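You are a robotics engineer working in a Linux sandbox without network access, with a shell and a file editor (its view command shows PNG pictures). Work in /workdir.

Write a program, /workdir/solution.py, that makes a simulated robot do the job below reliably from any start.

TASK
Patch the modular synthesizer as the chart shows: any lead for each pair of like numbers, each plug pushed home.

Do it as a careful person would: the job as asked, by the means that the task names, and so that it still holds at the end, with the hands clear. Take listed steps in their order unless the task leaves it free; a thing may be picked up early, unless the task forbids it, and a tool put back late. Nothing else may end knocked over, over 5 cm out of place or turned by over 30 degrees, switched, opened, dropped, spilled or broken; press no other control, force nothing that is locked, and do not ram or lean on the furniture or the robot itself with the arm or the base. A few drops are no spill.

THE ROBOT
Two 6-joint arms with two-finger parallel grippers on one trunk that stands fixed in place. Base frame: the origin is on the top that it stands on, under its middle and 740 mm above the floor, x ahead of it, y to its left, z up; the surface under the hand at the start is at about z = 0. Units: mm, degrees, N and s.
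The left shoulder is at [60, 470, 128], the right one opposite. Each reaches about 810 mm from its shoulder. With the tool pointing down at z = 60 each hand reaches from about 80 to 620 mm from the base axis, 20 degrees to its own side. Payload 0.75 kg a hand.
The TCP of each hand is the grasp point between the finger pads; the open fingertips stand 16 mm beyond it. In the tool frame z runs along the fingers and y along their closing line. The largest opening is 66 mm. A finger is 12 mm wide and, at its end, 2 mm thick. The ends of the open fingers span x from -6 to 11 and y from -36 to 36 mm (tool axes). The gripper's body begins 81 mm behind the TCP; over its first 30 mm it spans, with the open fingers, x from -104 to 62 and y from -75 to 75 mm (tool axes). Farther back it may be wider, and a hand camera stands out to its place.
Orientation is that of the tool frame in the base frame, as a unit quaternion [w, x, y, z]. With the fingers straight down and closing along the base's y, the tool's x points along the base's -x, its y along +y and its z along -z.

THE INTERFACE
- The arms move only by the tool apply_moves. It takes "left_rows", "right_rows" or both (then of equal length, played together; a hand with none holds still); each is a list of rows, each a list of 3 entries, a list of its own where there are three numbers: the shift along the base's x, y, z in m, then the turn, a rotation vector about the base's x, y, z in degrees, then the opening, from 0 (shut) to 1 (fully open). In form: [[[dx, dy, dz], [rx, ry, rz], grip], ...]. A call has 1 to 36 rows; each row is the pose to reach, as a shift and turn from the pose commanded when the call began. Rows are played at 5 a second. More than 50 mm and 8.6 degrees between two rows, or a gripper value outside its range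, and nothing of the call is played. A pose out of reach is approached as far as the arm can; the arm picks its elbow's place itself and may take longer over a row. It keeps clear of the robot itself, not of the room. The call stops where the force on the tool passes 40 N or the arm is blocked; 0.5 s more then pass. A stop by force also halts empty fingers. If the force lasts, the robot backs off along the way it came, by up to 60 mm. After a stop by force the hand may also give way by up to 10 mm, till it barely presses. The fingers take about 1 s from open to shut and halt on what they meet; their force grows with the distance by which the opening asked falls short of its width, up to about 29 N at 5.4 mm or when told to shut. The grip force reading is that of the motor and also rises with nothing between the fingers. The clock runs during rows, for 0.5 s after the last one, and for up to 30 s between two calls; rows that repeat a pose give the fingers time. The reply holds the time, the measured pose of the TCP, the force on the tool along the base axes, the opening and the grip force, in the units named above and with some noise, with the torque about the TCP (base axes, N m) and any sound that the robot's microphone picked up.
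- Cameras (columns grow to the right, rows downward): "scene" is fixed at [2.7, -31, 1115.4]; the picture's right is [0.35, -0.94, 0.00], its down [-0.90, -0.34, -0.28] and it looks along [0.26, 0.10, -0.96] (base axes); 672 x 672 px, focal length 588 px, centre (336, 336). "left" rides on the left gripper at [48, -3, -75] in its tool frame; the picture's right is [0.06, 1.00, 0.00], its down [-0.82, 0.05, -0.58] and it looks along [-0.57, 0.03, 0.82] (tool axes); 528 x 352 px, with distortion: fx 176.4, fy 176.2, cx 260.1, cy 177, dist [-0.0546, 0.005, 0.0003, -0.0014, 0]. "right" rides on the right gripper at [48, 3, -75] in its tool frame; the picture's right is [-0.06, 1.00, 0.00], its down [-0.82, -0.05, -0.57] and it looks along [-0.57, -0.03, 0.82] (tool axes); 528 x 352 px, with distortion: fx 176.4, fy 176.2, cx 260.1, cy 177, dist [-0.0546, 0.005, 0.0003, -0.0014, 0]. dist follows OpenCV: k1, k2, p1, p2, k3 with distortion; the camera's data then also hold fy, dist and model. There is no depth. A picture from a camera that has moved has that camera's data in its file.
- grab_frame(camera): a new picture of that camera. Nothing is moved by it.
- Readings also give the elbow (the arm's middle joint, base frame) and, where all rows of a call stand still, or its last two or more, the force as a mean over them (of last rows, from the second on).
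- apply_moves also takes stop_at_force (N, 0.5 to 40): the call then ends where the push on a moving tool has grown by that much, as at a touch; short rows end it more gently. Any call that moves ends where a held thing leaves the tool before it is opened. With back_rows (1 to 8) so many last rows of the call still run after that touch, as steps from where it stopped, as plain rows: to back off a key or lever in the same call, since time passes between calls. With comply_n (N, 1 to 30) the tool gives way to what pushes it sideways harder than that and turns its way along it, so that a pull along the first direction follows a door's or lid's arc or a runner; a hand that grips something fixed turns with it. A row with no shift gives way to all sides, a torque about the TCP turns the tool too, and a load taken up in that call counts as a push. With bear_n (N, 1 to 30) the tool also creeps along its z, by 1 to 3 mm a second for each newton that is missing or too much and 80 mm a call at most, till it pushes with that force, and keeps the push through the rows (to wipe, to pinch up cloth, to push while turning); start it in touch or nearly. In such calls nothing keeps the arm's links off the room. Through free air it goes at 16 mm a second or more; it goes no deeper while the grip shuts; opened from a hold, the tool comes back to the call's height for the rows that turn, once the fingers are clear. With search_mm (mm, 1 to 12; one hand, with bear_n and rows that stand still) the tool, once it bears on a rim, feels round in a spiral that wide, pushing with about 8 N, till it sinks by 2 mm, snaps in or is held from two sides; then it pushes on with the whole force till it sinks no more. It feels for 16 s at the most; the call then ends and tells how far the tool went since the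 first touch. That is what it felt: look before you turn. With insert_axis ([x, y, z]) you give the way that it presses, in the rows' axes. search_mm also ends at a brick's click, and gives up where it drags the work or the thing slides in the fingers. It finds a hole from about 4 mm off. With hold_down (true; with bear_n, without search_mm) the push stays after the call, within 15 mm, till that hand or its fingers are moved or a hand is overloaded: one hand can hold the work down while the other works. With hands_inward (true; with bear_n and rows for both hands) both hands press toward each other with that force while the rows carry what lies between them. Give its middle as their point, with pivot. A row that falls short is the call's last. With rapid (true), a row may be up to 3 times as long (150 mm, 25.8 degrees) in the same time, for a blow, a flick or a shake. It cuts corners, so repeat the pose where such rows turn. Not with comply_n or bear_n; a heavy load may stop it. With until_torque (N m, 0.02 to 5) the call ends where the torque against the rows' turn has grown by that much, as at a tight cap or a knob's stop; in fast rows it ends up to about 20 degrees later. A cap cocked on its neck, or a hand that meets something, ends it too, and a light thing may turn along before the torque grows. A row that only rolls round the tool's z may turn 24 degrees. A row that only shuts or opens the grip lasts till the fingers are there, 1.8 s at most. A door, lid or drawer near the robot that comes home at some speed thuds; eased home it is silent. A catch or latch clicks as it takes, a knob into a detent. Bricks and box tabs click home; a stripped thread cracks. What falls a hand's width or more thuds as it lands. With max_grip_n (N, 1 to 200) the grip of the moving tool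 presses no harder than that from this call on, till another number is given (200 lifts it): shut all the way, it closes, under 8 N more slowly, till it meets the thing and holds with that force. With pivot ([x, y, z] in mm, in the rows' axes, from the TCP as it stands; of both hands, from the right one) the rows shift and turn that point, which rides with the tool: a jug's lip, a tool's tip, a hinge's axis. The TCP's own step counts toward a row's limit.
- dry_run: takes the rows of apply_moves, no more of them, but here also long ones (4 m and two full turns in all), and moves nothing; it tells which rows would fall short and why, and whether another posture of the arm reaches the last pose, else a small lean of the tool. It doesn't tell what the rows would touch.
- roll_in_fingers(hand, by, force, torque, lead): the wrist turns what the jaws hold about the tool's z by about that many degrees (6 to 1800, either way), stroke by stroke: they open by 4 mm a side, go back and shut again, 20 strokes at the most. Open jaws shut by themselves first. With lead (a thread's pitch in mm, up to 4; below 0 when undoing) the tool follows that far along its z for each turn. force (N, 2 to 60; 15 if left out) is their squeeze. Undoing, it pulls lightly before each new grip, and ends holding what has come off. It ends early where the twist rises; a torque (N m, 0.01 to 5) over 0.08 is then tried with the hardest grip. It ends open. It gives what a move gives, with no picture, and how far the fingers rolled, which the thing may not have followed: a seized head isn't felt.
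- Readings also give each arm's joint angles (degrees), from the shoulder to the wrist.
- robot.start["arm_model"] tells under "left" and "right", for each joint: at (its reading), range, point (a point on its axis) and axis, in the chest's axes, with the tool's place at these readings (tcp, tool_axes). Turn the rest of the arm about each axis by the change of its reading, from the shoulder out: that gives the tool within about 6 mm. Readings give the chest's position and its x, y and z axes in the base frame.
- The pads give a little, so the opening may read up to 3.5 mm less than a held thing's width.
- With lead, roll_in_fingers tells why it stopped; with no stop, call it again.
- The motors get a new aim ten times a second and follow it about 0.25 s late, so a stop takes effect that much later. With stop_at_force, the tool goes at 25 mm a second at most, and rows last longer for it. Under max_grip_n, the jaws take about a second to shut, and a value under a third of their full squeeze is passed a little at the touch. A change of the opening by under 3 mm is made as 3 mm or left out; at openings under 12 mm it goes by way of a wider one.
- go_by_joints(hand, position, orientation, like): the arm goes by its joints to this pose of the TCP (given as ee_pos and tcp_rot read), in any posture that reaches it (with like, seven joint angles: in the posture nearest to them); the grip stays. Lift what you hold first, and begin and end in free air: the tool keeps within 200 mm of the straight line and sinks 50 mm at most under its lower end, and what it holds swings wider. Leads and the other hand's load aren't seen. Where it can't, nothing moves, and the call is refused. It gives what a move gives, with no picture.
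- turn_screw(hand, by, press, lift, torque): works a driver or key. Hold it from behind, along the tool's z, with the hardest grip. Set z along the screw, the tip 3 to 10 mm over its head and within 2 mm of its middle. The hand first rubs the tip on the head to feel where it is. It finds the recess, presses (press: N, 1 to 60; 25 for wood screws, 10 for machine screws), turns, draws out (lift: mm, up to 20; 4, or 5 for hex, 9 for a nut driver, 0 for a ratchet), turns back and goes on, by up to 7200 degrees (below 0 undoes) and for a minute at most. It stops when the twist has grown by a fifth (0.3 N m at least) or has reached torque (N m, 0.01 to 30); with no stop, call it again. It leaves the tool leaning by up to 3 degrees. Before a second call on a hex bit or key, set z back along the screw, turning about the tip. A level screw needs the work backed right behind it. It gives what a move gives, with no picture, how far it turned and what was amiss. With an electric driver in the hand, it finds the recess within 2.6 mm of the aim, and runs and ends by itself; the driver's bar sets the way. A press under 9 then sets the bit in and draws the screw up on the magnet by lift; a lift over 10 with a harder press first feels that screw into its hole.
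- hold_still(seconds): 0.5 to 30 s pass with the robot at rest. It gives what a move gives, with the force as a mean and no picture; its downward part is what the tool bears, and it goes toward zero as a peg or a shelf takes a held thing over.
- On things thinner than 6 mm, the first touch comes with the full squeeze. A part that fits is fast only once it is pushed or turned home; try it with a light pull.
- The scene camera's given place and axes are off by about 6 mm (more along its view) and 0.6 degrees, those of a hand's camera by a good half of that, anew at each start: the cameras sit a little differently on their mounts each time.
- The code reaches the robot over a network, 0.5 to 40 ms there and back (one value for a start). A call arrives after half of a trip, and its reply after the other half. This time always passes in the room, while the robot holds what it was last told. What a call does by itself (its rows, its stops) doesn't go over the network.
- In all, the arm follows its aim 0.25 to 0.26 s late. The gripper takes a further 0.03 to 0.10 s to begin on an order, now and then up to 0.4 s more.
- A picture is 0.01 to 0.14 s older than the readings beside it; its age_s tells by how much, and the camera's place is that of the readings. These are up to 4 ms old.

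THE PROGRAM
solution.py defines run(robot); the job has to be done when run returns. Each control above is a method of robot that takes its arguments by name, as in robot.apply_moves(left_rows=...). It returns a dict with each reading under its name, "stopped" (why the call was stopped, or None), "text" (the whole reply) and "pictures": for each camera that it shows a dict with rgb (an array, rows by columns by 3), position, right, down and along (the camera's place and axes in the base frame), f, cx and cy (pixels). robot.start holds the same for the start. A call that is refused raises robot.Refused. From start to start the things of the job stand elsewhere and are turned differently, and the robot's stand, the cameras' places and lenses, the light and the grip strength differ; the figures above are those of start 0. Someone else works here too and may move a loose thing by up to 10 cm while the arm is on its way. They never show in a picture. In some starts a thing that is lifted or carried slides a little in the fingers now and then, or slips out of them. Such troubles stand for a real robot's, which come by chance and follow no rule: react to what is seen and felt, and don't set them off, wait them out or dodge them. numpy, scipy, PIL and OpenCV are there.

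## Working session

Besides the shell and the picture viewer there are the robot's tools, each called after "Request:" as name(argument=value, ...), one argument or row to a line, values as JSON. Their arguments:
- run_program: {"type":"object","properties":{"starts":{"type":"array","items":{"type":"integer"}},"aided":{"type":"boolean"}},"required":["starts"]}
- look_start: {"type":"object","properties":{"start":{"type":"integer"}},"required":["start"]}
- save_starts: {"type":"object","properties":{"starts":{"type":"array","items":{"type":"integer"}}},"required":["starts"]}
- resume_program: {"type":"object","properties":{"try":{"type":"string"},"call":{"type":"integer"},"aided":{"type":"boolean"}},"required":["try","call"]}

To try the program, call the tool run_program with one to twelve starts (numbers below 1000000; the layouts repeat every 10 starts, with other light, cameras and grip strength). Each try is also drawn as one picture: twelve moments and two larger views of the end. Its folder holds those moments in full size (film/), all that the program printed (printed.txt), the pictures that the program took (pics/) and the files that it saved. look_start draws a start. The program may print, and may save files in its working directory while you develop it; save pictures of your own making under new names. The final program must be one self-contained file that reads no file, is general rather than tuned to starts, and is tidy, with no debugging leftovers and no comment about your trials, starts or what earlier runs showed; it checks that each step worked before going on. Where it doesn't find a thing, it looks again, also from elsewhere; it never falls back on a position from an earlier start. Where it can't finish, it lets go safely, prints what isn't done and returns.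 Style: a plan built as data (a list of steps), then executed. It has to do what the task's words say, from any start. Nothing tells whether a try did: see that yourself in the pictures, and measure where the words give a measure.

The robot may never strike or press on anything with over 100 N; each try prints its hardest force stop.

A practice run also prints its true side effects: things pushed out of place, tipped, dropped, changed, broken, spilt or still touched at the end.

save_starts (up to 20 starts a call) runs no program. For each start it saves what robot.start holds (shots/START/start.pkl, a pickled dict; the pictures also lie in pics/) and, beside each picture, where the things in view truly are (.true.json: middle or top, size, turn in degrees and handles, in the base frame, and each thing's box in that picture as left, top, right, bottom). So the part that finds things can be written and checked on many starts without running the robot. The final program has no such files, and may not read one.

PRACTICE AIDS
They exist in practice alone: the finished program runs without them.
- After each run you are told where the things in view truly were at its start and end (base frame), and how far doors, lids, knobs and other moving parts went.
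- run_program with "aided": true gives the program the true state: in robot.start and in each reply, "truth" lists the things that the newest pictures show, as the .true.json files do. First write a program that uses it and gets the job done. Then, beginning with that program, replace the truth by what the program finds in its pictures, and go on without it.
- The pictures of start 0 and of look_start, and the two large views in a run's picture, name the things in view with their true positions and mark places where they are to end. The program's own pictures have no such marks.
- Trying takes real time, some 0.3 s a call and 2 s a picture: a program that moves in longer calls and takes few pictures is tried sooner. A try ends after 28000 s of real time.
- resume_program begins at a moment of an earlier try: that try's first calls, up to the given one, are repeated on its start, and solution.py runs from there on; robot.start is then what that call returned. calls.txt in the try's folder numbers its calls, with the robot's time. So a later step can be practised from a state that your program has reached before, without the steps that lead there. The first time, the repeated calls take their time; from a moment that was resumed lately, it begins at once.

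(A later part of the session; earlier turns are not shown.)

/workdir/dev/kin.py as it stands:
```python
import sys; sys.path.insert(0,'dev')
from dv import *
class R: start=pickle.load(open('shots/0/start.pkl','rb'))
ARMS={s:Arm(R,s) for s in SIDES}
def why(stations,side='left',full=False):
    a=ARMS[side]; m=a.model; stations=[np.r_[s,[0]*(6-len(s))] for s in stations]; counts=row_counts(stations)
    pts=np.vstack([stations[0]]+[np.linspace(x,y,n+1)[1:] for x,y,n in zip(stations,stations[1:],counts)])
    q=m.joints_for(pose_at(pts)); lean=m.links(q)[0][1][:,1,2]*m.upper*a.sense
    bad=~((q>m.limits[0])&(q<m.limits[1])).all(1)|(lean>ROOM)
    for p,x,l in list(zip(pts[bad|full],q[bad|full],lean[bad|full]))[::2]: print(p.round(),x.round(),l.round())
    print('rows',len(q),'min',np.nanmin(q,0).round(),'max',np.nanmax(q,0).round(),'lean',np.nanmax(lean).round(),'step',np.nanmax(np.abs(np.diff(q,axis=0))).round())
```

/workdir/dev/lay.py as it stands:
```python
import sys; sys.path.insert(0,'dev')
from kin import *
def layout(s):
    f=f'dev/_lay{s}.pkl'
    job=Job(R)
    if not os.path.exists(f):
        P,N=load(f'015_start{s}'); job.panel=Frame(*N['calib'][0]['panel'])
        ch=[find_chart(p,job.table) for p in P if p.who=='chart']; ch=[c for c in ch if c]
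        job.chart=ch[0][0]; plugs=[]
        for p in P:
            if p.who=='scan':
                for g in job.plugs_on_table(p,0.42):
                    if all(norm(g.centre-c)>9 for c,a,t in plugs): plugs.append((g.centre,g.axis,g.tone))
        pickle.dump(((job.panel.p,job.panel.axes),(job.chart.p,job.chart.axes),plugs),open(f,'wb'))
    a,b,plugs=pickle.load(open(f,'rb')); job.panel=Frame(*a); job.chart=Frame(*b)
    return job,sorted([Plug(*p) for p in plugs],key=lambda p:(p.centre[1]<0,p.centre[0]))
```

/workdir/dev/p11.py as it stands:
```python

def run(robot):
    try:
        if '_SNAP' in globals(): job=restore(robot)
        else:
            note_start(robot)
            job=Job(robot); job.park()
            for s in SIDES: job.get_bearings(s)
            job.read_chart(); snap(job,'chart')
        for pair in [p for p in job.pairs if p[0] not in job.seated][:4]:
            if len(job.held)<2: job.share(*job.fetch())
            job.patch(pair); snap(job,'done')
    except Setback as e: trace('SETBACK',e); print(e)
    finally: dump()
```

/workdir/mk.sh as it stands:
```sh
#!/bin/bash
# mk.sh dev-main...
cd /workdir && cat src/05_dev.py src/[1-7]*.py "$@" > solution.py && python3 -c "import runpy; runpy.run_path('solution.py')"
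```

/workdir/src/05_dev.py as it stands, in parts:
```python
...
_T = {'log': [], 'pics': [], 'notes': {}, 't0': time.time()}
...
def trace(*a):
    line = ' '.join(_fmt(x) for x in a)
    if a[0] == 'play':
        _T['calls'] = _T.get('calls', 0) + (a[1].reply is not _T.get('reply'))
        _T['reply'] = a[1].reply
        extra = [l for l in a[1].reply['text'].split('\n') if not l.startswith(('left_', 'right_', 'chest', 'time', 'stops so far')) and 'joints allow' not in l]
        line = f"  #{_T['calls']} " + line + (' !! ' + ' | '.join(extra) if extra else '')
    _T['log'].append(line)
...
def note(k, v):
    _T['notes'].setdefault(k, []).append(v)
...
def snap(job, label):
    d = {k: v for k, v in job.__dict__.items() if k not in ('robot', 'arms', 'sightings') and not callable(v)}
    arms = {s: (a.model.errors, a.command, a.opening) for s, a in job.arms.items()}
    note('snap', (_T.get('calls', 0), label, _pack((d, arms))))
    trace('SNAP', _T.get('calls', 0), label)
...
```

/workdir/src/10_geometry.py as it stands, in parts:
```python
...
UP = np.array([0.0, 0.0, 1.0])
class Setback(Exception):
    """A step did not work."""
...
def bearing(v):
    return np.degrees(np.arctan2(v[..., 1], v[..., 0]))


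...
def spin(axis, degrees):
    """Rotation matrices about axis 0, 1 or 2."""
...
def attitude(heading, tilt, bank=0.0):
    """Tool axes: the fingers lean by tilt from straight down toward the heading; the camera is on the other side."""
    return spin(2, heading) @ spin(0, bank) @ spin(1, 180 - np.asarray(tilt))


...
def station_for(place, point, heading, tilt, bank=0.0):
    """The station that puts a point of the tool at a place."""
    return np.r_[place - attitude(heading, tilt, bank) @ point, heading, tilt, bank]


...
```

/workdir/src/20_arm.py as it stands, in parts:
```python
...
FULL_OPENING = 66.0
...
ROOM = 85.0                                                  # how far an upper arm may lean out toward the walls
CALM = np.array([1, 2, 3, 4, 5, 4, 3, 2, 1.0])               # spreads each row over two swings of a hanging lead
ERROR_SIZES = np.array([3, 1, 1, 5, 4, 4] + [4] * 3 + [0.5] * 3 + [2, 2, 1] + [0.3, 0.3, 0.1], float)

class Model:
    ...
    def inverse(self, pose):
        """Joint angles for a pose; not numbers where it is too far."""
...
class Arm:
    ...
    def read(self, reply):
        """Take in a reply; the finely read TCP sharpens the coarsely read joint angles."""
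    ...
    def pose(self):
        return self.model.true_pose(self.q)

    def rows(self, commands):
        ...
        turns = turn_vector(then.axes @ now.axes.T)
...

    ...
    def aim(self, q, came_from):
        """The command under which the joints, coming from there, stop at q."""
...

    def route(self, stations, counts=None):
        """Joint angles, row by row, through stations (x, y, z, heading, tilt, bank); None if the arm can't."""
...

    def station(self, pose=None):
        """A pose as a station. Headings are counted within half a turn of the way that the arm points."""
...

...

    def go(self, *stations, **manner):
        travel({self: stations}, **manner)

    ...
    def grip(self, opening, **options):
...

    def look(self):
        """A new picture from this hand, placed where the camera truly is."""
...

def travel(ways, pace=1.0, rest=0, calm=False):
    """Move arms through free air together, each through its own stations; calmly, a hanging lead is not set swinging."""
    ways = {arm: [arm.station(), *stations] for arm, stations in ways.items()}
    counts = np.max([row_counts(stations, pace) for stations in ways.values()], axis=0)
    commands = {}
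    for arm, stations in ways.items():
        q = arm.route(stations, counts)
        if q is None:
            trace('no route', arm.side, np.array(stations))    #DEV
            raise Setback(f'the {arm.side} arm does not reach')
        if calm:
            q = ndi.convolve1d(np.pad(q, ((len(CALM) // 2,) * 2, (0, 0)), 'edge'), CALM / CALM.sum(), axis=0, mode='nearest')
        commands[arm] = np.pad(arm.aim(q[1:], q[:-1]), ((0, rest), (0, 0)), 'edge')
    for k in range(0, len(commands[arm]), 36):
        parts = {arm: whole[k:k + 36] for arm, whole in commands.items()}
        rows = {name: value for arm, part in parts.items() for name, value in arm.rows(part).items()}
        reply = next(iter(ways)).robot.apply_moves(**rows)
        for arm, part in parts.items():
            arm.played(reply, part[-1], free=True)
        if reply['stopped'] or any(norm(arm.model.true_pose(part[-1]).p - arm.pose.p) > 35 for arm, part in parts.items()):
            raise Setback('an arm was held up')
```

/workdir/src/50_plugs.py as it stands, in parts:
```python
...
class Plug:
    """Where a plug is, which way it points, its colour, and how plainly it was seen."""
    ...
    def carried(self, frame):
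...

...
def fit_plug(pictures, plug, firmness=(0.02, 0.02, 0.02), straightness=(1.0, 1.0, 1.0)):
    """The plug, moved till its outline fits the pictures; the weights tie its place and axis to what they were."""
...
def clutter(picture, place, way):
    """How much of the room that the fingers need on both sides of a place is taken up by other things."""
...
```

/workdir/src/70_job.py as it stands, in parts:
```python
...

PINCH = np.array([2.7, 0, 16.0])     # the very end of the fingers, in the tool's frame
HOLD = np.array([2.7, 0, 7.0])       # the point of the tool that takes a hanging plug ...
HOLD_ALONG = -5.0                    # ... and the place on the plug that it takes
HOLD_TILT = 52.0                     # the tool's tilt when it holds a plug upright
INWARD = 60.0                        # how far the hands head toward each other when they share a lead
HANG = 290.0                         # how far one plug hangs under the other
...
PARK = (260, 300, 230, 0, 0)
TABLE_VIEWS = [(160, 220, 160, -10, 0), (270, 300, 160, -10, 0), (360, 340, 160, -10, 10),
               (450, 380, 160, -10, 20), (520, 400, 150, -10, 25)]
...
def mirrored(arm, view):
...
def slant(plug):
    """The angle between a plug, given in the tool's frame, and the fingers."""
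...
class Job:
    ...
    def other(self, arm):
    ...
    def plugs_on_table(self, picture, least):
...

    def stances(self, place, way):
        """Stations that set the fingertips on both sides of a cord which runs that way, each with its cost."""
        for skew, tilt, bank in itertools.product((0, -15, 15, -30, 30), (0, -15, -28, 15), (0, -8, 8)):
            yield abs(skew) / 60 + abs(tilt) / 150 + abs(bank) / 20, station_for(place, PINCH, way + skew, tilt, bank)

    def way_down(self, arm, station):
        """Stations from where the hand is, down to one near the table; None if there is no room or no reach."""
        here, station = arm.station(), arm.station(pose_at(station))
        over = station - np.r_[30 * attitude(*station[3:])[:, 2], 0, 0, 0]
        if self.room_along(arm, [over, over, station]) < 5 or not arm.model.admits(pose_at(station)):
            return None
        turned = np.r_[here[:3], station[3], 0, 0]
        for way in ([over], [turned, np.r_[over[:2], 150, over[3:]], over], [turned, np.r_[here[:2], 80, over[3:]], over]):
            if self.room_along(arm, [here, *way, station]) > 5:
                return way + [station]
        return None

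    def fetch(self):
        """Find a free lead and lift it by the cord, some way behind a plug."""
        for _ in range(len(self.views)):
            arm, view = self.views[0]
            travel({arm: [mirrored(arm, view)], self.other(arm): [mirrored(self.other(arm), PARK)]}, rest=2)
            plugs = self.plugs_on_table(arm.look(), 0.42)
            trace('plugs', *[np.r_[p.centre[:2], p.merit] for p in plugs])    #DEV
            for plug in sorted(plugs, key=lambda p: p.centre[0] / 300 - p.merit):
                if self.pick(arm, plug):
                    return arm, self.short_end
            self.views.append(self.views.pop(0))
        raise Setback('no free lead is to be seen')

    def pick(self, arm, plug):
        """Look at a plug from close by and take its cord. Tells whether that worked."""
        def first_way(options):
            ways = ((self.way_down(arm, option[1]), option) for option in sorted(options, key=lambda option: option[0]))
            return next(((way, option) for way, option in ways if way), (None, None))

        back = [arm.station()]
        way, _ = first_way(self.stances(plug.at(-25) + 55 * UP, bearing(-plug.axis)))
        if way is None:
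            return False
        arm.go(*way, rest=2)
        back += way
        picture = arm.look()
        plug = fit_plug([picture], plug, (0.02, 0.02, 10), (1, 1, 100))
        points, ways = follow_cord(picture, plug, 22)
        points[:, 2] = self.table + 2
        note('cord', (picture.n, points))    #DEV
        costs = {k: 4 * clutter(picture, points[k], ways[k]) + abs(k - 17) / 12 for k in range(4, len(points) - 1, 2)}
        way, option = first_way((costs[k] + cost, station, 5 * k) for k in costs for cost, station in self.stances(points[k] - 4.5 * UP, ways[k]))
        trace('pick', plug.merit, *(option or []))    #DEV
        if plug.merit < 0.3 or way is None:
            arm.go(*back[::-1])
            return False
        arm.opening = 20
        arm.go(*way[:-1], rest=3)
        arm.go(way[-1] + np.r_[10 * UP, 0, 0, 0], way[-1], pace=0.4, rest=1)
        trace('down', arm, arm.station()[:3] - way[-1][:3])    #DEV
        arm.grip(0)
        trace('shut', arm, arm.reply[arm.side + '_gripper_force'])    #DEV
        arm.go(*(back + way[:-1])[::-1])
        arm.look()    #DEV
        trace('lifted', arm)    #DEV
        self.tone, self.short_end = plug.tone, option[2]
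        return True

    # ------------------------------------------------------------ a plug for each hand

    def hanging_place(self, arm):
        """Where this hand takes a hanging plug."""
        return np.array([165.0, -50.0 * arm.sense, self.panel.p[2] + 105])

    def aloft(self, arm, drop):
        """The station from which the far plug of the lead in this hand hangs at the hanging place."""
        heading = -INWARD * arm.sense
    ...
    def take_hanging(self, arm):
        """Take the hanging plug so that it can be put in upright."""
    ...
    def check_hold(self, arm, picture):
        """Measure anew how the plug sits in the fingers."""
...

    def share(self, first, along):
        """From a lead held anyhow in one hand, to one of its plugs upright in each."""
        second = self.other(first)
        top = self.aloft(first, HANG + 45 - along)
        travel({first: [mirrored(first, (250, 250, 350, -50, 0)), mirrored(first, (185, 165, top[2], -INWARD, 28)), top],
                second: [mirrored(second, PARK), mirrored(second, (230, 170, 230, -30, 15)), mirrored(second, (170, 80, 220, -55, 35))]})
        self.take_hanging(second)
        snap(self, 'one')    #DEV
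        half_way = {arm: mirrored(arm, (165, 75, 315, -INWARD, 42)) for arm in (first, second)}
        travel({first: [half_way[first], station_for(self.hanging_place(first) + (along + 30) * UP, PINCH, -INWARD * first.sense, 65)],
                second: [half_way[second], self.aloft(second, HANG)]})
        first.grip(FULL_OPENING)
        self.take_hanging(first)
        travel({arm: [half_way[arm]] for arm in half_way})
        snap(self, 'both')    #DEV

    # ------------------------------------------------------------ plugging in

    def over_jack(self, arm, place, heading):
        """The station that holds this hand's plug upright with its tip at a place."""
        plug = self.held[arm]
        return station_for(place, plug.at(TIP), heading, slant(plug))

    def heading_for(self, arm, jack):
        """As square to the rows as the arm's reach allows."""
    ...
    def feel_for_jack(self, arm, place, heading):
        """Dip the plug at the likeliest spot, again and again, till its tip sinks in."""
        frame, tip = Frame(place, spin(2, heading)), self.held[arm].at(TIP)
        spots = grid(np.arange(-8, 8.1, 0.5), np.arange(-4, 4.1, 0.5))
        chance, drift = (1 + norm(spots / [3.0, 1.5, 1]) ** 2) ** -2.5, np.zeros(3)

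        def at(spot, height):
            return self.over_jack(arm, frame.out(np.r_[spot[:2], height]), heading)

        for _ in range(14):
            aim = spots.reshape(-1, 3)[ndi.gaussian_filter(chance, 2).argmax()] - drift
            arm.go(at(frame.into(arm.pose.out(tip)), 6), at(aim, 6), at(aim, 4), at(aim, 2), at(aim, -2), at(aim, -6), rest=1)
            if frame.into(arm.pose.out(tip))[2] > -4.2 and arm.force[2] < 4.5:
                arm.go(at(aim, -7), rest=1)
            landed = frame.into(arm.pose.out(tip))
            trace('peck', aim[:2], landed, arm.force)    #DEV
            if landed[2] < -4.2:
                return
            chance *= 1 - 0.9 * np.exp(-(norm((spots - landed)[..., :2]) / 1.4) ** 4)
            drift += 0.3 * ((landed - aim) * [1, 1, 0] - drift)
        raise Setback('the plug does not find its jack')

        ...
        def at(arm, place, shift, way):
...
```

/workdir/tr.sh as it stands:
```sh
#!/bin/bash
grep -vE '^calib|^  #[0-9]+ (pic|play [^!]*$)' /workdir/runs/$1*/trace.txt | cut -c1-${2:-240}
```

```bash
cd /workdir && for r in 027_start0 027_start1 027_start3 027_start6 024_start0; do echo == $r; grep -E "^hanging|^servo|^hold|SNAP|SETB|setb" runs/$r/trace.txt | cut -c1-130 | head -24; done
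```

```text
== 027_start0
SNAP 52 chart
hanging 0.75 0.75 [-11.29, 17.21, -9.2]
hanging 0.78 0.79 [5.97, -26.36, 2.65]
hanging 0.81 0.82 [-0.72, -3.48, 1.83]
hanging 0.75 0.76 [0.67, 3.84, -1.54]
servo [-1.44, 1.09, 4.47] 51.62 [0.67, 3.84, -1.54] [-0.64, 2.33]
hanging 0.78 0.80 [-0.14, -0.41, 0.3]
servo [0.8, 0.04, -0.46] 52.27 [-0.14, -0.41, 0.3] [-0.78, 2.23]
hold 0.67 [0.24, 0.36, -1.05] 52.26 0.01 9.10 T red [1, -2, -3] z147 tilt 3/3
SNAP 75 one
hanging 0.76 0.76 [12.45, -12.97, 1.2]
hanging 0.76 0.77 [-1.81, 1.42, 2.41]
hanging 0.63 0.64 [0.79, -0.86, -1.52]
hanging 0.76 0.77 [-2.42, 2.23, -0.94]
servo [2.34, -0.63, -1.12] 59.52 [-2.42, 2.23, -0.94] [-13.12, -19.79]
hanging 0.74 0.74 [3.17, -3.75, 0.92]
servo [-3.53, -0.24, 2.92] 59.79 [3.17, -3.75, 0.92] [-13.37, -19.65]
hanging 0.75 0.75 [0.08, -0.66, -0.41]
servo [0.6, 1.68, 1.38] 59.85 [0.08, -0.66, -0.41] [-13.07, -19.81]
hanging 0.71 0.72 [4.88, -8.87, 2.14]
hanging 0.76 0.77 [2.16, -4.18, -0.66]
hanging 0.61 0.62 [-0.7, 3.51, 0.91]
hanging 0.78 0.78 [-0.84, -2.42, -0.88]
servo [-0.22, -2.82, 1.05] 66.41 [-0.84, -2.42, -0.88] [-19.58, -17.59]
== 027_start1
SNAP 54 chart
hanging 0.80 0.83 [11.86, 41.99, -18.22]
hanging 0.79 0.80 [4.98, -42.74, 10.26]
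setback the right arm does not reach
hanging 0.74 0.77 [16.27, 4.46, -17.87]
hanging 0.74 0.74 [-1.94, -12.03, 8.67]
setback the right arm does not reach
hanging 0.76 0.78 [16.54, 4.35, -17.9]
hanging 0.76 0.77 [-3.78, -13.34, 8.22]
setback the right arm does not reach
hanging 0.75 0.77 [22.08, 14.07, -22.77]
hanging 0.76 0.76 [-6.52, -17.52, 12.68]
setback the right arm does not reach
SETBACK the hanging plug was not caught
== 027_start3
SNAP 54 chart
hanging 0.57 0.60 [-9.1, 4.87, -5.44]
hanging 0.80 0.80 [6.39, -16.53, -2.54]
setback the right arm does not reach
hanging 0.77 0.82 [3.7, -10.26, -10.01]
hanging 0.81 0.82 [0.24, -9.07, 1.22]
setback the right arm does not reach
hanging 0.75 0.80 [4.11, -9.02, -10.92]
hanging 0.80 0.82 [-0.21, -9.05, 1.96]
setback the right arm does not reach
hanging 0.77 0.82 [1.9, -10.86, -9.46]
hanging 0.80 0.81 [0.94, -7.72, 0.44]
setback the right arm does not reach
SETBACK the hanging plug was not caught
== 027_start6
SNAP 54 chart
hanging 0.50 0.53 [-13.67, 2.84, -13.24]
hanging 0.73 0.74 [11.21, -11.29, 3.26]
setback the right arm does not reach
hanging 0.72 0.75 [5.6, -8.06, -9.39]
hanging 0.80 0.81 [1.24, -7.0, -0.51]
setback the right arm does not reach
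hanging 0.71 0.75 [4.2, -8.41, -10.78]
hanging 0.72 0.73 [0.73, -6.82, 1.06]
setback the right arm does not reach
hanging 0.69 0.72 [6.22, -6.13, -12.59]
hanging 0.79 0.80 [-0.32, -6.6, 1.86]
setback the right arm does not reach
SETBACK the hanging plug was not caught
== 024_start0
hanging 0.73 0.73 [-11.58, 11.48, -6.94]
hanging 0.78 0.80 [5.45, -25.82, 0.49]
hanging 0.80 0.81 [1.0, 0.91, 0.5]
servo [-4.46, -1.19, 1.14] 56.48 [1.0, 0.91, 0.5]
hanging 0.80 0.81 [-0.17, 0.09, -0.13]
servo [-0.41, 0.3, 0.17] 54.22 [-0.17, 0.09, -0.13]
hold 0.68 [0.08, 0.13, -0.53] 54.05 0.02 9.10
SNAP 73 one
hanging 0.78 0.78 [14.36, -11.59, -1.97]
hanging 0.79 0.79 [0.71, -2.49, 0.68]
hanging 0.74 0.75 [-3.29, 4.38, -0.36]
hanging 0.74 0.74 [3.39, -4.09, 0.46]
hanging 0.75 0.76 [-0.09, -0.42, -0.59]
servo [-2.76, 0.03, 1.03] 49.99 [-0.09, -0.42, -0.59]
hanging 0.74 0.74 [-1.11, 1.08, 0.22]
servo [0.07, -0.74, -1.81] 51.68 [-1.11, 1.08, 0.22]
hold 0.72 [-0.61, -0.06, -1.22] 51.76 0.01 9.10
SNAP 92 both
hold 0.51 [-0.82, 0.03, -0.43] 51.85 0.01 9.10
SETBACK the plug does not find its jack
```

```bash
cd /workdir && python3 - <<'E'
import re
s=open('src/70_job.py').read()
a=s.index("    def stances(self"); b=s.index("    def way_down(")
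s=s[:a]+'''    def stances(self, plug, height=0.0):
        """Stations for taking a lying plug, the best first: slanted, it can go into a jack as it is held."""
        for bank, (way, tilt) in itertools.product((0, -10, 10, -20, 20), STANCES):
            lowest = FINGER_CORNERS[np.argmin(FINGER_CORNERS @ attitude(0, tilt)[2])]
            place = np.r_[plug.at(PICK_ALONG)[:2], self.table + height + abs(bank) / 8]
            yield station_for(place, lowest, bearing(way * plug.axis), tilt, bank)

'''+s[b:]
a=s.index("    def fetch(self"); b=s.index("    # ------------------------------------------------------------ a plug for each hand")
s=s[:a]+'''    def fetch(self):
        """Find a free lead and take one of its plugs."""
        for _ in range(len(self.views)):
            arm, view = self.views[0]
            travel({arm: [mirrored(arm, view)], self.other(arm): [mirrored(self.other(arm), PARK)]}, rest=2)
            plugs = self.plugs_on_table(arm.look(), 0.42)
            trace('plugs', *[np.r_[p.centre[:2], p.merit] for p in plugs])    #DEV
            for plug in sorted(plugs, key=lambda p: p.centre[0] / 300 - p.merit):
                if self.pick(arm, plug):
                    return arm
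            self.views.append(self.views.pop(0))
        raise Setback('no free lead is to be seen')

    def pick(self, arm, plug):
        """Look at a plug from close by and take it. Tells whether that worked."""
        def first_way(height):
            ways = (self.way_down(arm, station) for station in self.stances(plug, height))
            return next((way for way in ways if way and arm.may(*way)), None)

        back, way = [arm.station()], first_way(0)
        if way is None:
            return False
        arm.go(*way[:-1], rest=2)
        back += way[:-1]
        picture = arm.look()
        plug = fit_plug([picture], plug, (0.02, 0.02, 10), (1, 1, 100))
        trace('pick', plug.merit, plug.centre, clutter(picture, plug.at(PICK_ALONG), bearing(plug.axis)), way[-1][3:])    #DEV
        way = plug.merit > 0.3 and first_way(0)
        if not way:
            arm.go(*back[::-1])
            return False
        arm.opening = 19
        arm.go(*way[:-1], rest=2)
        arm.go(*[way[-1] + np.r_[z * UP, 0, 0, 0] for z in (14, 9, 6, 4, 2, 0, -1.5, -3)], rest=1)
        trace('down', arm, (arm.station()[:3] - way[-1][:3]) @ spin(2, way[-1][3]))    #DEV
        arm.grip(0)
        trace('shut', arm, (arm.station()[:3] - way[-1][:3]) @ spin(2, way[-1][3]))    #DEV
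        plug.centre[2] += arm.pose.p[2] - way[-1][2]
        plug = plug.carried(arm.pose.inverse())
        self.held[arm], self.tone = Plug(plug.centre * [1, 0, 1], plug.axis * [1, 0, 1], plug.tone), plug.tone
        arm.go(*(back + way[:-1])[::-1], rest=1)
        self.check_hold(arm, arm.look())
        return True

'''+s[b:]
a=s.index("    def share(self"); b=s.index("    # ------------------------------------------------------------ plugging in")
s=s[:a]+'''    def share(self, first):
        """From a lead held by one plug, to one of its plugs upright in each hand."""
        second = self.other(first)
        top = self.aloft(first, HANG)
        travel({first: [mirrored(first, (270, 250, 380, -50, 0)), mirrored(first, (185, 165, top[2], -INWARD, 28)), top],
                second: [mirrored(second, PARK), mirrored(second, (230, 170, 230, -30, 15)), mirrored(second, (170, 80, 220, -55, 35))]})
        self.take_hanging(second)
        snap(self, 'one')    #DEV
        half_way = {arm: mirrored(arm, (165, 75, 315, -INWARD, 42)) for arm in (first, second)}
        if not 44 < slant(self.held[first]) < 59:
            travel({first: [half_way[first], station_for(self.hanging_place(first) + 30 * UP, HOLD, -INWARD * first.sense, 65)],
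                    second: [half_way[second], self.aloft(second, HANG)]})
            first.grip(FULL_OPENING)
            self.take_hanging(first)
        travel({arm: [half_way[arm]] for arm in half_way})
        snap(self, 'both')    #DEV

'''+s[b:]
s=s.replace("PINCH = np.array([2.7, 0, 16.0])     # the very end of the fingers, in the tool's frame\n",
"""FINGER_CORNERS = np.array([[-3.3, 0, 16], [8.7, 0, 16]])    # in the tool's frame
PICK_ALONG = -3.0                    # where on a lying plug the fingers come down
STANCES = [(-1, -38), (-1, -33), (-1, -18), (-1, 0), (1, 0), (1, 20)]    # heading toward cord or tip, and tilt
""")
s=s.replace("""            trace('peck', aim[:2], landed, arm.force)    #DEV
""","""            trace('peck', aim[:2], landed, arm.force)    #DEV
            note('peck', (arm.look().n, place, heading, landed, arm.force))    #DEV
""")
open('src/70_job.py','w').write(s)
s=open('src/20_arm.py').read()
s=s.replace('''    def go(self, *stations, **manner):''','''    def may(self, *stations):
        """Whether the robot, which keeps clear of itself, would go all the way."""
        q = self.route([self.station(), *stations])
        reply = self.robot.dry_run(**self.rows(q[::-(len(q) // 12 + 1)][::-1]))
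        _T['calls'] += 1    #DEV
        trace('dry', {k: v for k, v in reply.items() if k != 'pictures'})    #DEV
        return 'short by' not in reply['text']

    def go(self, *stations, **manner):''')
s=s.replace("CALM = np.array([1, 2, 3, 4, 5, 4, 3, 2, 1.0])               # spreads each row over two swings of a hanging lead\n","")
s=s.replace(", calm=False","").replace("; calmly, a hanging lead is not set swinging.",".")
s=re.sub(r"        if calm:\n.*\n","",s)
open('src/20_arm.py','w').write(s)
s=open('dev/p11.py').read().replace("job.share(*job.fetch())","job.share(job.fetch())")
open('dev/p11.py','w').write(s)
E
./mk.sh dev/p11.py; cat > dev/t32.py <<'E'
import sys; sys.path.insert(0,'dev')
from lay import *
job,plugs=layout(0); a=job.arms['left']; top=job.aloft(a,HANG); print(top)
why([mirrored(a,TABLE_VIEWS[0]),mirrored(a,(270,250,380,-50,0)),mirrored(a,(185,165,top[2],-60,28)),top])
why([top,top+[0,0,40,0,0,0]])
heading=-60
def by(place, ahead=0, aside=0, above=0, swing=0, tilt=HOLD_TILT):
    way = heading - swing
    return station_for(place + spin(2, way) @ [ahead, aside, above], HOLD, way, tilt)
for d in itertools.product((-25,25),(-25,25),(-20,20)):
    c=job.hanging_place(a)+d
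    why([by(c,-85,0,40),by(c,15,55,25),by(c,-10,0,15),by(c,-40,0,0,0,32),by(c,-40,0,0,45,32)])
E
python3 dev/t32.py
```

```text
[136.6   99.19 454.91 -60.    35.     0.  ]
rows 16 min [ 46. -16.  56. -15.  76.  -4.] max [ 86.  -3. 120.   0. 120.  58.] lean 77.0 step 12.0
rows 3 min [ 86.  -4.  32. -15.  96.  16.] max [ 86.   6.  56. -15. 110.  20.] lean 23.0 step 14.0
rows 18 min [ 74.  -0.  93. -57.  24. -43.] max [ 97.  14. 114.  22.  47.  77.] lean 0.0 step 13.0
rows 18 min [ 74.  -3.  88. -49.  29. -40.] max [ 97.  13. 109.  20.  54.  67.] lean 14.0 step 12.0
rows 18 min [ 71.  -9. 105. -61.  21. -47.] max [ 99.   6. 124.  25.  45.  80.] lean 47.0 step 14.0
rows 18 min [ 71. -12. 100. -50.  27. -43.] max [ 99.   4. 119.  22.  51.  69.] lean 61.0 step 13.0
rows 18 min [ 67.  -1.  88. -53.  20. -49.] max [ 89.  17. 114.  25.  51.  68.] lean 3.0 step 13.0
rows 18 min [ 67.  -3.  83. -44.  26. -46.] max [ 89.  16. 109.  23.  57.  57.] lean 17.0 step 12.0
rows 18 min [ 65.  -9. 100. -56.  17. -55.] max [ 89.   9. 125.  27.  49.  70.] lean 50.0 step 15.0
rows 18 min [ 65. -12.  95. -44.  23. -51.] max [ 89.   7. 119.  25.  55.  58.] lean 65.0 step 12.0
```

Request:
run_program(
  starts=[0,1,3,6],
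  aided=true,
)

```text
start 0: the program ran to its end; ended at 102 s after 73 calls; force stops 1, the hardest at 57 N; side effects: none; picture: runs/030_start0/film.png
truly, at the start (base frame, mm): red patch lead middle [206.0, 391.0, 4.0]; red plug middle [173.0, 282.0, 5.0], turned 168.0 degrees; red plug middle [206.0, 285.0, 5.0], turned 167.0 degrees; orange patch lead middle [245.0, 397.0, 2.0]; orange plug middle [247.0, 290.0, 5.0], turned 39.0 degrees; orange plug middle [277.0, 289.0, 5.0], turned -178.0 degrees; yellow patch lead middle [315.0, 416.0, 2.0]; yellow plug middle [311.0, 306.0, 5.0], turned 21.0 degrees; yellow plug middle [343.0, 310.0, 5.0], turned 36.0 degrees; green patch lead middle [374.0, 411.0, 2.0]; green plug middle [371.0, 301.0, 5.0], turned 160.0 degrees; green plug middle [404.0, 305.0, 5.0], turned 172.0 degrees; blue patch lead middle [512.0, 447.0, 2.0]; blue plug middle [474.0, 344.0, 5.0], turned 74.0 degrees; blue plug middle [507.0, 337.0, 5.0], turned 14.0 degrees; purple patch lead middle [209.0, -331.0, 2.0]
truly, at the end (base frame, mm): red patch lead middle [205.0, 391.0, 4.0]; red plug middle [168.0, 283.0, 5.0], turned 166.0 degrees; red plug middle [207.0, 285.0, 5.0], turned 166.0 degrees; orange patch lead middle [245.0, 397.0, 2.0]; orange plug middle [247.0, 290.0, 5.0], turned 49.0 degrees; yellow patch lead middle [315.0, 416.0, 2.0]; yellow plug middle [311.0, 306.0, 5.0], turned 21.0 degrees; yellow plug middle [343.0, 310.0, 5.0], turned 36.0 degrees; green patch lead middle [374.0, 411.0, 2.0]; green plug middle [371.0, 301.0, 5.0], turned 160.0 degrees; green plug middle [404.0, 305.0, 5.0], turned 172.0 degrees; blue patch lead middle [512.0, 447.0, 2.0]; blue plug middle [474.0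, 344.0, 5.0], turned 74.0 degrees; blue plug middle [507.0, 337.0, 5.0], turned 14.0 degrees; purple patch lead middle [209.0, -331.0, 2.0]; purple plug middle [199.0, -221.0, 5.0], turned 6.0 degrees
the hanging plug was not caught

start 1: the program crashed; ended at 148 s after 111 calls; force stops 1, the hardest at 41 N; side effects: wj synth is still touched; wj red lead is still touched; picture: runs/030_start1/film.png
truly, at the start (base frame, mm): red patch lead middle [284.0, 354.0, -1.0]; red plug middle [252.0, 249.0, 2.0], turned 145.0 degrees; red plug middle [285.0, 244.0, 2.0], turned 15.0 degrees; orange patch lead middle [352.0, 374.0, -1.0]; orange plug middle [327.0, 266.0, 2.0], turned 10.0 degrees; orange plug middle [360.0, 264.0, 2.0], turned 25.0 degrees; yellow patch lead middle [398.0, 331.0, -1.0]; yellow plug middle [390.0, 221.0, 2.0], turned 19.0 degrees; yellow plug middle [423.0, 223.0, 2.0], turned 34.0 degrees; green patch lead middle [485.0, 343.0, -1.0]; green plug middle [462.0, 235.0, 2.0], turned 155.0 degrees; green plug middle [495.0, 233.0, 2.0], turned 158.0 degrees; blue patch lead middle [601.0, 336.0, -1.0]; blue plug middle [573.0, 230.0, 2.0], turned 80.0 degrees; blue plug middle [605.0, 226.0, 2.0], turned 19.0 degrees; purple patch lead middle [261.0, -398.0, 0.0]
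truly, at the end (base frame, mm): red patch lead middle [350.0, 33.0, 58.0]; red plug middle [275.0, 40.0, 57.0], turned 151.0 degrees; red plug middle [279.0, 2.0, 59.0], turned -109.0 degrees; orange patch lead middle [352.0, 374.0, -1.0]; orange plug middle [327.0, 266.0, 2.0], turned 10.0 degrees; orange plug middle [360.0, 264.0, 2.0], turned 25.0 degrees; yellow patch lead middle [398.0, 331.0, -1.0]; yellow plug middle [390.0, 221.0, 2.0], turned 19.0 degrees; yellow plug middle [423.0, 223.0, 2.0], turned 34.0 degrees; green patch lead middle [485.0, 343.0, -1.0]; green plug middle [462.0, 235.0, 2.0], turned 155.0 degrees; green plug middle [495.0, 233.0, 2.0], turned 158.0 degrees; blue patch lead middle [601.0, 336.0, -1.0]; blue plug middle [573.0, 230.0, 2.0], turned 80.0 degrees; blue plug middle [605.0, 226.0, 2.0], turned 19.0 degrees; purple patch lead middle [261.0, -398.0, 0.0]
Traceback (most recent call last):
  File "solution.py", line 1301, in run
    job.patch(pair); snap(job,'done')
    ~~~~~~~~~^^^^^^
  File "solution.py", line 1281, in patch
    self.plug_in(b, k, heading[b])
    ~~~~~~~~~~~~^^^^^^^^^^^^^^^^^^
  File "solution.py", line 1249, in plug_in
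    arm.press(Frame(arm.pose.out(HOLD) - axes @ HOLD, axes), sideways - force * UP, self.held[arm].at(BODY))
    ~~~~~~~~~^^^^^^^^^^^^^^^^^^^^^^^^^^^^^^^^^^^^^^^^^^^^^^^^^^^^^^^^^^^^^^^^^^^^^^^^^^^^^^^^^^^^^^^^^^^^^^^
  File "solution.py", line 460, in press
    self.play([q - SAG * self.model.load(q) + GIVE * (self.model.levers(q, point) @ force)] * rows, free=False)
    ~~~~~~~~~^^^^^^^^^^^^^^^^^^^^^^^^^^^^^^^^^^^^^^^^^^^^^^^^^^^^^^^^^^^^^^^^^^^^^^^^^^^^^^^^^^^^^^^^^^^^^^^^^^
  File "solution.py", line 411, in play
    self.played(self.robot.apply_moves(**self.rows(commands), **options), commands[-1], free)
                ~~~~~~~~~~~~~~~~~~~~~~^^^^^^^^^^^^^^^^^^^^^^^^^^^^^^^^^^
Refused: row 1 steps farther than a row can; nothing moved

start 3: the program ran to its end; ended at 85 s after 62 calls; force stops 1, the hardest at 49 N; side effects: none; picture: runs/030_start3/film.png
truly, at the start (base frame, mm): red patch lead middle [154.0, 302.0, -3.0]; red plug middle [82.0, 218.0, 0.0], turned 121.0 degrees; red plug middle [110.0, 200.0, 0.0], turned -9.0 degrees; orange patch lead middle [278.0, 376.0, -3.0]; orange plug middle [273.0, 266.0, 0.0], turned 21.0 degrees; orange plug middle [306.0, 269.0, 0.0], turned 35.0 degrees; yellow patch lead middle [373.0, 409.0, -3.0]; yellow plug middle [348.0, 301.0, 0.0], turned 11.0 degrees; yellow plug middle [381.0, 299.0, 0.0], turned 25.0 degrees; green patch lead middle [435.0, 364.0, -3.0]; green plug middle [422.0, 255.0, 0.0], turned 161.0 degrees; green plug middle [455.0, 256.0, 0.0], turned 163.0 degrees; blue patch lead middle [523.0, 398.0, -3.0]; blue plug middle [489.0, 293.0, 0.0], turned 77.0 degrees; blue plug middle [522.0, 288.0, 0.0], turned 17.0 degrees; purple patch lead middle [104.0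, -288.0, -3.0]
truly, at the end (base frame, mm): red patch lead middle [154.0, 302.0, -3.0]; red plug middle [82.0, 218.0, 0.0], turned 121.0 degrees; red plug middle [110.0, 200.0, 0.0], turned -9.0 degrees; orange patch lead middle [278.0, 376.0, -3.0]; orange plug middle [273.0, 266.0, 0.0], turned 21.0 degrees; orange plug middle [306.0, 269.0, 0.0], turned 35.0 degrees; yellow patch lead middle [373.0, 409.0, -3.0]; yellow plug middle [348.0, 301.0, 0.0], turned 11.0 degrees; yellow plug middle [381.0, 299.0, 0.0], turned 25.0 degrees; green patch lead middle [435.0, 364.0, -3.0]; green plug middle [422.0, 255.0, 0.0], turned 161.0 degrees; green plug middle [455.0, 256.0, 0.0], turned 163.0 degrees; blue patch lead middle [523.0, 398.0, -3.0]; blue plug middle [489.0, 293.0, 0.0], turned 77.0 degrees; blue plug middle [522.0, 288.0, 0.0], turned 17.0 degrees; purple patch lead middle [104.0, -288.0, -3.0]
an arm was held up

start 6: the program ran to its end; ended at 225 s after 170 calls; force stops 0; side effects: wj orange lead is still touched; wj orange lead is still touched; picture: runs/030_start6/film.png
truly, at the start (base frame, mm): red patch lead middle [136.0, 235.0, -1.0]; red plug middle [103.0, 130.0, 2.0], turned 144.0 degrees; red plug middle [136.0, 125.0, 2.0], turned 14.0 degrees; orange patch lead middle [284.0, 380.0, -1.0]; orange plug middle [247.0, 276.0, 2.0], turned 4.0 degrees; orange plug middle [279.0, 270.0, 2.0], turned 18.0 degrees; yellow patch lead middle [340.0, 403.0, -1.0]; yellow plug middle [322.0, 294.0, 2.0], turned 14.0 degrees; yellow plug middle [355.0, 294.0, 2.0], turned 29.0 degrees; green patch lead middle [399.0, 391.0, -1.0]; green plug middle [389.0, 281.0, 2.0], turned 161.0 degrees; green plug middle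 [422.0, 283.0, 2.0], turned 165.0 degrees; blue patch lead middle [466.0, 437.0, -1.0]; blue plug middle [470.0, 327.0, 2.0], turned 97.0 degrees; blue plug middle [503.0, 333.0, 2.0], turned 36.0 degrees; purple patch lead middle [187.0, -247.0, -1.0]
truly, at the end (base frame, mm): red patch lead middle [373.0, 73.0, 95.0]; red plug middle [307.0, 92.0, 58.0], turned -179.0 degrees; red plug middle [306.0, 60.0, 58.0], turned -135.0 degrees; orange patch lead middle [191.0, -20.0, 390.0]; orange plug middle [168.0, -70.0, 294.0], turned -30.0 degrees; orange plug middle [170.0, 61.0, 301.0], turned 112.0 degrees; yellow patch lead middle [340.0, 403.0, -1.0]; yellow plug middle [322.0, 294.0, 2.0], turned 14.0 degrees; yellow plug middle [355.0, 294.0, 2.0], turned 44.0 degrees; green patch lead middle [399.0, 391.0, -1.0]; green plug middle [389.0, 281.0, 2.0], turned 161.0 degrees; green plug middle [422.0, 283.0, 2.0], turned 165.0 degrees; blue patch lead middle [466.0, 437.0, -1.0]; blue plug middle [470.0, 327.0, 2.0], turned 97.0 degrees; blue plug middle [503.0, 333.0, 2.0], turned 36.0 degrees; purple patch lead middle [187.0, -247.0, -1.0]
the left arm does not reach
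```

```bash
cd /workdir && for s in 0 3; do echo == $s; ./tr.sh 030_start$s 330 | grep -v "^hanging\|^glyph\|^setback"; done; for s in 1 6; do echo == $s; ./tr.sh 030_start$s 200 | grep -v "^dry\|^glyph"; done
```

```text
== 0
SNAP 52 chart
plugs [174.0, 286.3, 0.81] [207.94, 289.93, 0.81]
dry {'stopped': None, 'text': 'every row is in reach', 'every row is in reach': '', 'truth': [{'name': 'red patch lead', 'centre': [206.0, 391.0, 4.0], 'corners': [[219.0, 464.0, 5.0], [199.0, 465.0, 3.0], [177.0, 305.0, 5.0], [212.0, 308.0, 5.0]], 'top_z': 7.0}, {'name': 'red plug', 'centre': [173.0, 282.0, 5.0], 'size': [10.0,
pick 0.49 [173.11, 285.09, 5.22] 0.10 [78.14, -38.0, 0.0]
dry {'stopped': None, 'text': "left hand would fall short: row 3 (row 3: the arm would meet the robot's body; short by 5.0 mm and 0.0 degrees; no clear posture reaches the last pose from here; it does with the tool turned by [1.0, 11.0, -10.0] degrees about the base axes)", 'left hand would fall short': "row 3 (row 3: the arm wo
dry {'stopped': None, 'text': 'every row is in reach', 'every row is in reach': '', 'truth': [{'name': 'red patch lead', 'centre': [206.0, 391.0, 4.0], 'corners': [[219.0, 464.0, 5.0], [199.0, 465.0, 3.0], [177.0, 305.0, 5.0], [212.0, 308.0, 5.0]], 'top_z': 7.0}, {'name': 'red plug', 'centre': [173.0, 282.0, 5.0], 'size': [10.0,
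down left t=86.2 at [174.3, 292.6, 15.5, 77.6, -33.7, -0.6] F [-3.5, 13.1, 22.1] w 19.6 [-1.34, 0.4, 0.11]
  #62 play left t=87.0 at [172.8, 291.7, 16.8, 76.0, -33.4, -1.2] F [-4.2, 14.94, 24.09] w 16.0 [-0.39, 1.74, 0.47, 0.68, -0.83, 0.4] !! stopped in row 1 (left hand): the force on the tool passed its limit at 57 N (the readings are from after the stop); the commanded pose is now the measured one
shut left t=87.0 at [172.8, 291.7, 16.8, 76.0, -33.4, -1.2] F [-4.2, 14.94, 24.09] w 16.0 [-2.56, 1.69, 1.33]
hold 0.00 [-6.78, 0.06, 4.92] 56.56 0.06 0.00 
SETBACK the hanging plug was not caught
== 3
SNAP 54 chart
plugs [82.67, 218.45, 0.69] [272.84, 265.92, 0.64] [305.96, 269.26, 0.62] [110.71, 200.56, 0.6]
dry {'stopped': None, 'text': 'every row is in reach', 'every row is in reach': '', 'truth': [{'name': 'red patch lead', 'centre': [154.0, 302.0, -3.0], 'corners': [[199.0, 363.0, -3.0], [184.0, 371.0, -3.0], [95.0, 237.0, 0.0], [123.0, 220.0, 0.0]], 'top_z': 0.0}, {'name': 'red plug', 'centre': [82.0, 218.0, 0.0], 'size': [10.0
pick 0.61 [82.05, 218.15, -1.75] 0.10 [57.67, -38.0, 0.0]
dry {'stopped': None, 'text': 'every row is in reach', 'every row is in reach': '', 'truth': [{'name': 'red patch lead', 'centre': [154.0, 302.0, -3.0], 'corners': [[199.0, 363.0, -3.0], [184.0, 371.0, -3.0], [95.0, 237.0, 0.0], [123.0, 220.0, 0.0]], 'top_z': 0.0}, {'name': 'red plug', 'centre': [82.0, 218.0, 0.0], 'size': [10.0
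  #62 play left t=85.4 at [88.6, 228.0, 9.1, 57.9, -38.6, -0.7] F [0.5, 4.1, 3.5] w 19.1 [0.78, 1.92, -0.01, 0.42, -0.66, -0.09] !! stopped in row 9 (left hand): the force on the tool passed its limit at 49 N (the readings are from after the stop); the commanded pose is now the measured one
SETBACK an arm was held up
== 1
SNAP 54 chart
plugs [262.48, 250.02, 0.78] [295.55, 245.33, 0.71]
pick 0.44 [260.13, 248.88, 0.88] 0.10 [82.43, -38.0, 0.0]
down left t=86.6 at [257.8, 260.3, 11.7, 82.6, -38.2, 0.3] F [-8.3, 17.2, 29.5] w 17.2 [0.73, 3.78, 1.16]
shut left t=87.5 at [257.6, 259.0, 11.7, 82.8, -38.8, 0.2] F [-5.88, 12.19, 25.68] w 9.2 [-0.52, 3.82, 1.18]
hold 0.11 [-4.62, 0.21, 2.79] 51.17 -0.01 9.20 T red [-9, 1, -1] z143 tilt 52/51
hanging 0.71 0.77 [26.48, 22.22, -16.41]
hanging 0.78 0.80 [-15.82, -10.41, 6.04]
hanging 0.75 0.77 [1.85, -17.03, 7.62]
hanging 0.81 0.82 [-0.12, 19.36, -8.68]
servo [-4.54, 9.51, 18.14] 52.05 [-0.12, 19.36, -8.68] [-1.0, 2.2]
hanging 0.81 0.82 [-1.33, -2.57, 1.1]
servo [0.5, 0.66, -4.22] 51.94 [-1.33, -2.57, 1.1] [-0.93, 2.26]
hanging 0.80 0.81 [0.44, 0.11, -0.05]
servo [-1.8, 0.21, -1.43] 51.60 [0.44, 0.11, -0.05] [-0.85, 2.32]
hold 0.61 [-3.76, 0.18, -2.23] 51.60 0.01 9.20 T red [-11, -1, -2] z139 tilt 2/3
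SNAP 82 one
SNAP 83 both
hold 0.50 [-3.94, 0.09, 2.59] 51.16 -0.01 9.20 T red [-9, 0, -1] z84 tilt 1/1
jack [0.36, 0.03, 0.0]
peck [0.0, 0.0] [0.11, -0.12, -5.3] [-0.1, -0.1, 6.1]
push 12 [-0.53, 0.13, -9.55] [2.48, -2.16, 8.94] None T red [-10, 0, -1] z62 tilt 1/0
  #90 play left t=126.2 at [276.8, 42.9, 70.1, -20.2, 50.8, -0.2] F [0.61, -3.08, 18.67] w 9.2 [-0.02, 2.1, 1.35, 2.03, -0.14, -0.66] !! heard: snap
push 20 [-0.87, 0.23, -14.86] [0.61, -3.08, 18.67] snap T red [-9, 0, -1] z57 tilt 1/1
seated 3 0.79 [0.22, 0.06, 12.65] T red [-10, 1, -2] z57 tilt 1/0
hold 0.41 [-3.66, 0.1, -2.29] 51.60 0.00 9.20 T red [-13, 1, -1] z82 tilt 1/0
jack [-0.08, -0.06, 0.0]
peck [0.0, 0.0] [-1.8, 0.3, -0.72] [-2.9, -2.4, 9.5]
peck [1.04, -0.09] [5.31, 1.17, -2.03] [-0.6, 0.0, 10.2]
peck [-0.41, -0.44] [8.67, -1.23, -4.42] [-0.1, -3.4, 9.5]
push 12 [15.14, -2.36, -10.0] [3.39, 2.87, 10.24] None T red [-12, 1, 1] z64 tilt 45/1
push 20 [17.38, -4.86, -17.46] [-2.92, -4.0, 20.94] None T red [-12, 2, 4] z59 tilt 63/1
push 26 [17.5, -4.8, -17.37] [-2.77, -2.08, 30.52] None T red [-12, 2, 3] z59 tilt 63/1
push 30 [17.55, -4.85, -17.27] [-1.13, -0.44, 37.01] None T red [-12, 1, 3] z59 tilt 63/1
  #110 play right t=148.1 at [287.5, 1.8, 64.3, -11.9, 53.0, -0.4] F [-0.7, -2.5, 1.1] w 8.9 [0.14, 3.77, 3.42, 5.0, -2.24, -0.18] !! stopped in row 2 (right hand): the force on the tool passed its li
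push 33 [17.63, -4.66, -17.68] [-0.7, -2.5, 1.1] None T red [-13, 1, 4] z59 tilt 63/1
== 6
SNAP 54 chart
plugs [131.67, 128.77, 0.72] [274.82, 275.21, 0.67] [98.98, 133.82, 0.67]
pick 0.49 [98.42, 134.73, 1.41] 0.10 [81.3, -38.0, 0.0]
down left t=86.0 at [97.3, 147.1, 11.8, 81.1, -38.7, 0.2] F [-1.3, 15.6, 20.4] w 19.0 [1.77, 3.01, 0.78]
shut left t=86.9 at [101.6, 146.2, 11.7, 82.2, -38.5, 0.2] F [0.73, 10.59, 15.4] w 8.7 [1.52, -1.36, 0.6]
hold 0.04 [-2.77, -0.15, 3.67] 51.52 -0.01 9.10 T red [4, -2, -1] z141 tilt 53/51
hanging 0.69 0.70 [19.06, 15.42, -16.68]
hanging 0.79 0.80 [-17.89, -6.48, 7.49]
hanging 0.79 0.82 [3.13, -11.46, 3.21]
hanging 0.73 0.74 [-1.36, 11.54, -3.63]
servo [-1.78, 5.54, 9.81] 51.80 [-1.36, 11.54, -3.63] [0.75, 2.03]
hanging 0.64 0.65 [-0.82, -1.12, 0.4]
servo [0.5, 2.69, -2.06] 51.82 [-0.82, -1.12, 0.4] [0.75, 2.03]
hold 0.54 [1.35, 0.35, -1.73] 51.81 -0.01 9.10 T red [4, -3, -1] z140 tilt 1/1
SNAP 80 one
SNAP 81 both
hold 0.62 [-2.71, -0.34, 4.72] 51.52 0.00 9.10 T red [3, -3, 0] z84 tilt 2/0
jack [-0.19, -0.08, -0.0]
peck [0.0, 0.0] [2.1, -0.06, -5.18] [2.2, -0.6, 3.4]
push 12 [0.91, 0.15, -9.12] [3.55, -2.06, 6.51] None T red [4, -3, -1] z63 tilt 1/0
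  #89 play left t=125.3 at [294.1, 96.7, 72.3, -6.6, 51.1, 0.2] F [2.26, -3.41, 13.78] w 9.1 [-0.1, 1.49, 1.56, 1.17, -0.31, 0.38] !! heard: snap
push 20 [0.51, 0.36, -15.47] [2.26, -3.41, 13.78] snap T red [4, -3, 0] z58 tilt 1/1
seated 3 0.79 [0.21, 0.65, 12.83] T red [4, -4, -1] z58 tilt 1/0
hold 0.60 [1.55, 0.27, -1.93] 51.80 -0.00 9.10 T red [4, -3, -1] z83 tilt 1/0
peck [0.0, 0.0] [0.82, 0.01, -4.8] [0.6, -4.6, 3.1]
push 12 [0.28, -0.02, -9.73] [1.59, 3.59, 11.31] None T red [4, -4, -1] z63 tilt 0/0
  #103 play right t=140.6 at [300.7, 63.1, 71.1, 3.1, 51.6, -0.2] F [1.63, 4.54, 20.61] w 9.1 [0.13, 2.49, 1.68, 2.31, -0.3, 0.16] !! heard: snap
push 20 [0.44, -0.28, -15.75] [1.63, 4.54, 20.61] snap T red [4, -3, 0] z58 tilt 0/1
seated 4 0.70 [0.06, -0.39, 11.95] T red [4, -3, 0] z58 tilt 0/0
SNAP 110 done
plugs [274.74, 275.69, 0.58]
pick 0.43 [272.8, 274.09, 1.41] 0.10 [79.8, -38.0, 0.0]
down left t=157.7 at [274.1, 282.7, 11.6, 78.9, -38.6, -0.2] F [-2.9, 8.1, 17.7] w 19.8 [-1.51, 0.34, 0.58]
shut left t=158.8 at [270.8, 282.9, 11.2, 78.5, -38.8, 0.4] F [-5.76, 8.95, 18.72] w 9.1 [-1.91, 3.58, 0.19]
hold 0.01 [-5.75, -0.25, 1.35] 51.24 -0.00 9.10 T ora [5, -3, -2] z144 tilt 52/52
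hanging 0.64 0.67 [54.14, 22.43, -5.44]
hanging 0.60 0.61 [-26.96, -10.82, -1.27]
hanging 0.59 0.62 [-18.2, -10.59, 2.72]
hanging 0.68 0.70 [-4.33, 25.84, -1.48]
servo [-12.62, 18.18, 14.3] 52.41 [-4.33, 25.84, -1.48] [-6.48, -2.62]
hanging 0.59 0.61 [0.55, 27.66, -3.15]
servo [-17.13, 11.75, 19.75] 51.04 [0.55, 27.66, -3.15] [-5.3, -1.18]
hanging 0.70 0.71 [45.34, 10.91, -2.99]
servo [-20.04, -37.0, 27.5] 50.53 [45.34, 10.91, -2.99] [-3.86, -0.55]
hanging 0.56 0.58 [12.96, 19.15, 5.29]
servo [-19.12, 0.7, 13.02] 52.36 [12.96, 19.15, 5.29] [-4.17, -0.16]
hanging 0.44 0.45 [-8.17, 29.05, 8.21]
servo [-19.37, 21.54, 9.7] 53.08 [-8.17, 29.05, 8.21] [-5.02, -0.08]
hanging 0.16 0.27 [5.21, -45.3, 25.14]
setback no plug is seen hanging
hanging 0.54 0.55 [80.22, 108.06, -31.29]
hanging 0.25 0.28 [-38.61, 25.1, 43.76]
setback no plug is seen hanging
hanging 0.44 0.46 [-25.72, -20.88, -2.03]
hanging 0.40 0.41 [8.64, 20.81, -11.42]
hanging 0.64 0.67 [12.38, 2.53, 1.56]
hanging 0.75 0.78 [-4.57, 6.06, -1.42]
servo [-1.0, 5.41, 2.84] 50.52 [-4.57, 6.06, -1.42] [2.22, 3.45]
hanging 0.68 0.72 [-1.5, -4.71, 0.14]
servo [3.83, -0.28, -4.51] 52.97 [-1.5, -4.71, 0.14] [1.36, 2.83]
hanging 0.70 0.74 [0.49, -4.23, -0.27]
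servo [0.14, -2.23, -3.31] 52.51 [0.49, -4.23, -0.27] [0.73, 2.41]
hanging 0.75 0.79 [0.76, 2.15, 0.37]
servo [-3.6, 1.03, 1.07] 51.67 [0.76, 2.15, 0.37] [1.0, 2.54]
hanging 0.74 0.77 [0.99, 2.89, 0.18]
servo [-5.53, 1.96, 2.99] 51.49 [0.99, 2.89, 0.18] [1.06, 2.58]
hanging 0.73 0.76 [1.41, 1.97, 2.01]
servo [-1.14, -1.09, 1.12] 52.17 [1.41, 1.97, 2.01] [0.92, 2.52]
hold 0.70 [-1.45, 0.27, 7.2] 52.17 0.00 8.70 T ora [4, -4, -1] z137 tilt 3/3
SNAP 169 one
SNAP 170 both
no route left [[161.9, 70.28, 313.38, -60.48, 42.23, 0.18], [358.75, 153.77, 233.26, -46.85, 51.24, 0.0], [358.75, 153.77, 163.26, -46.85, 51.24, 0.0], [338.76, 154.41, 148.26, -46.85, 51.24, 0.0]]
SETBACK the left arm does not reach
```

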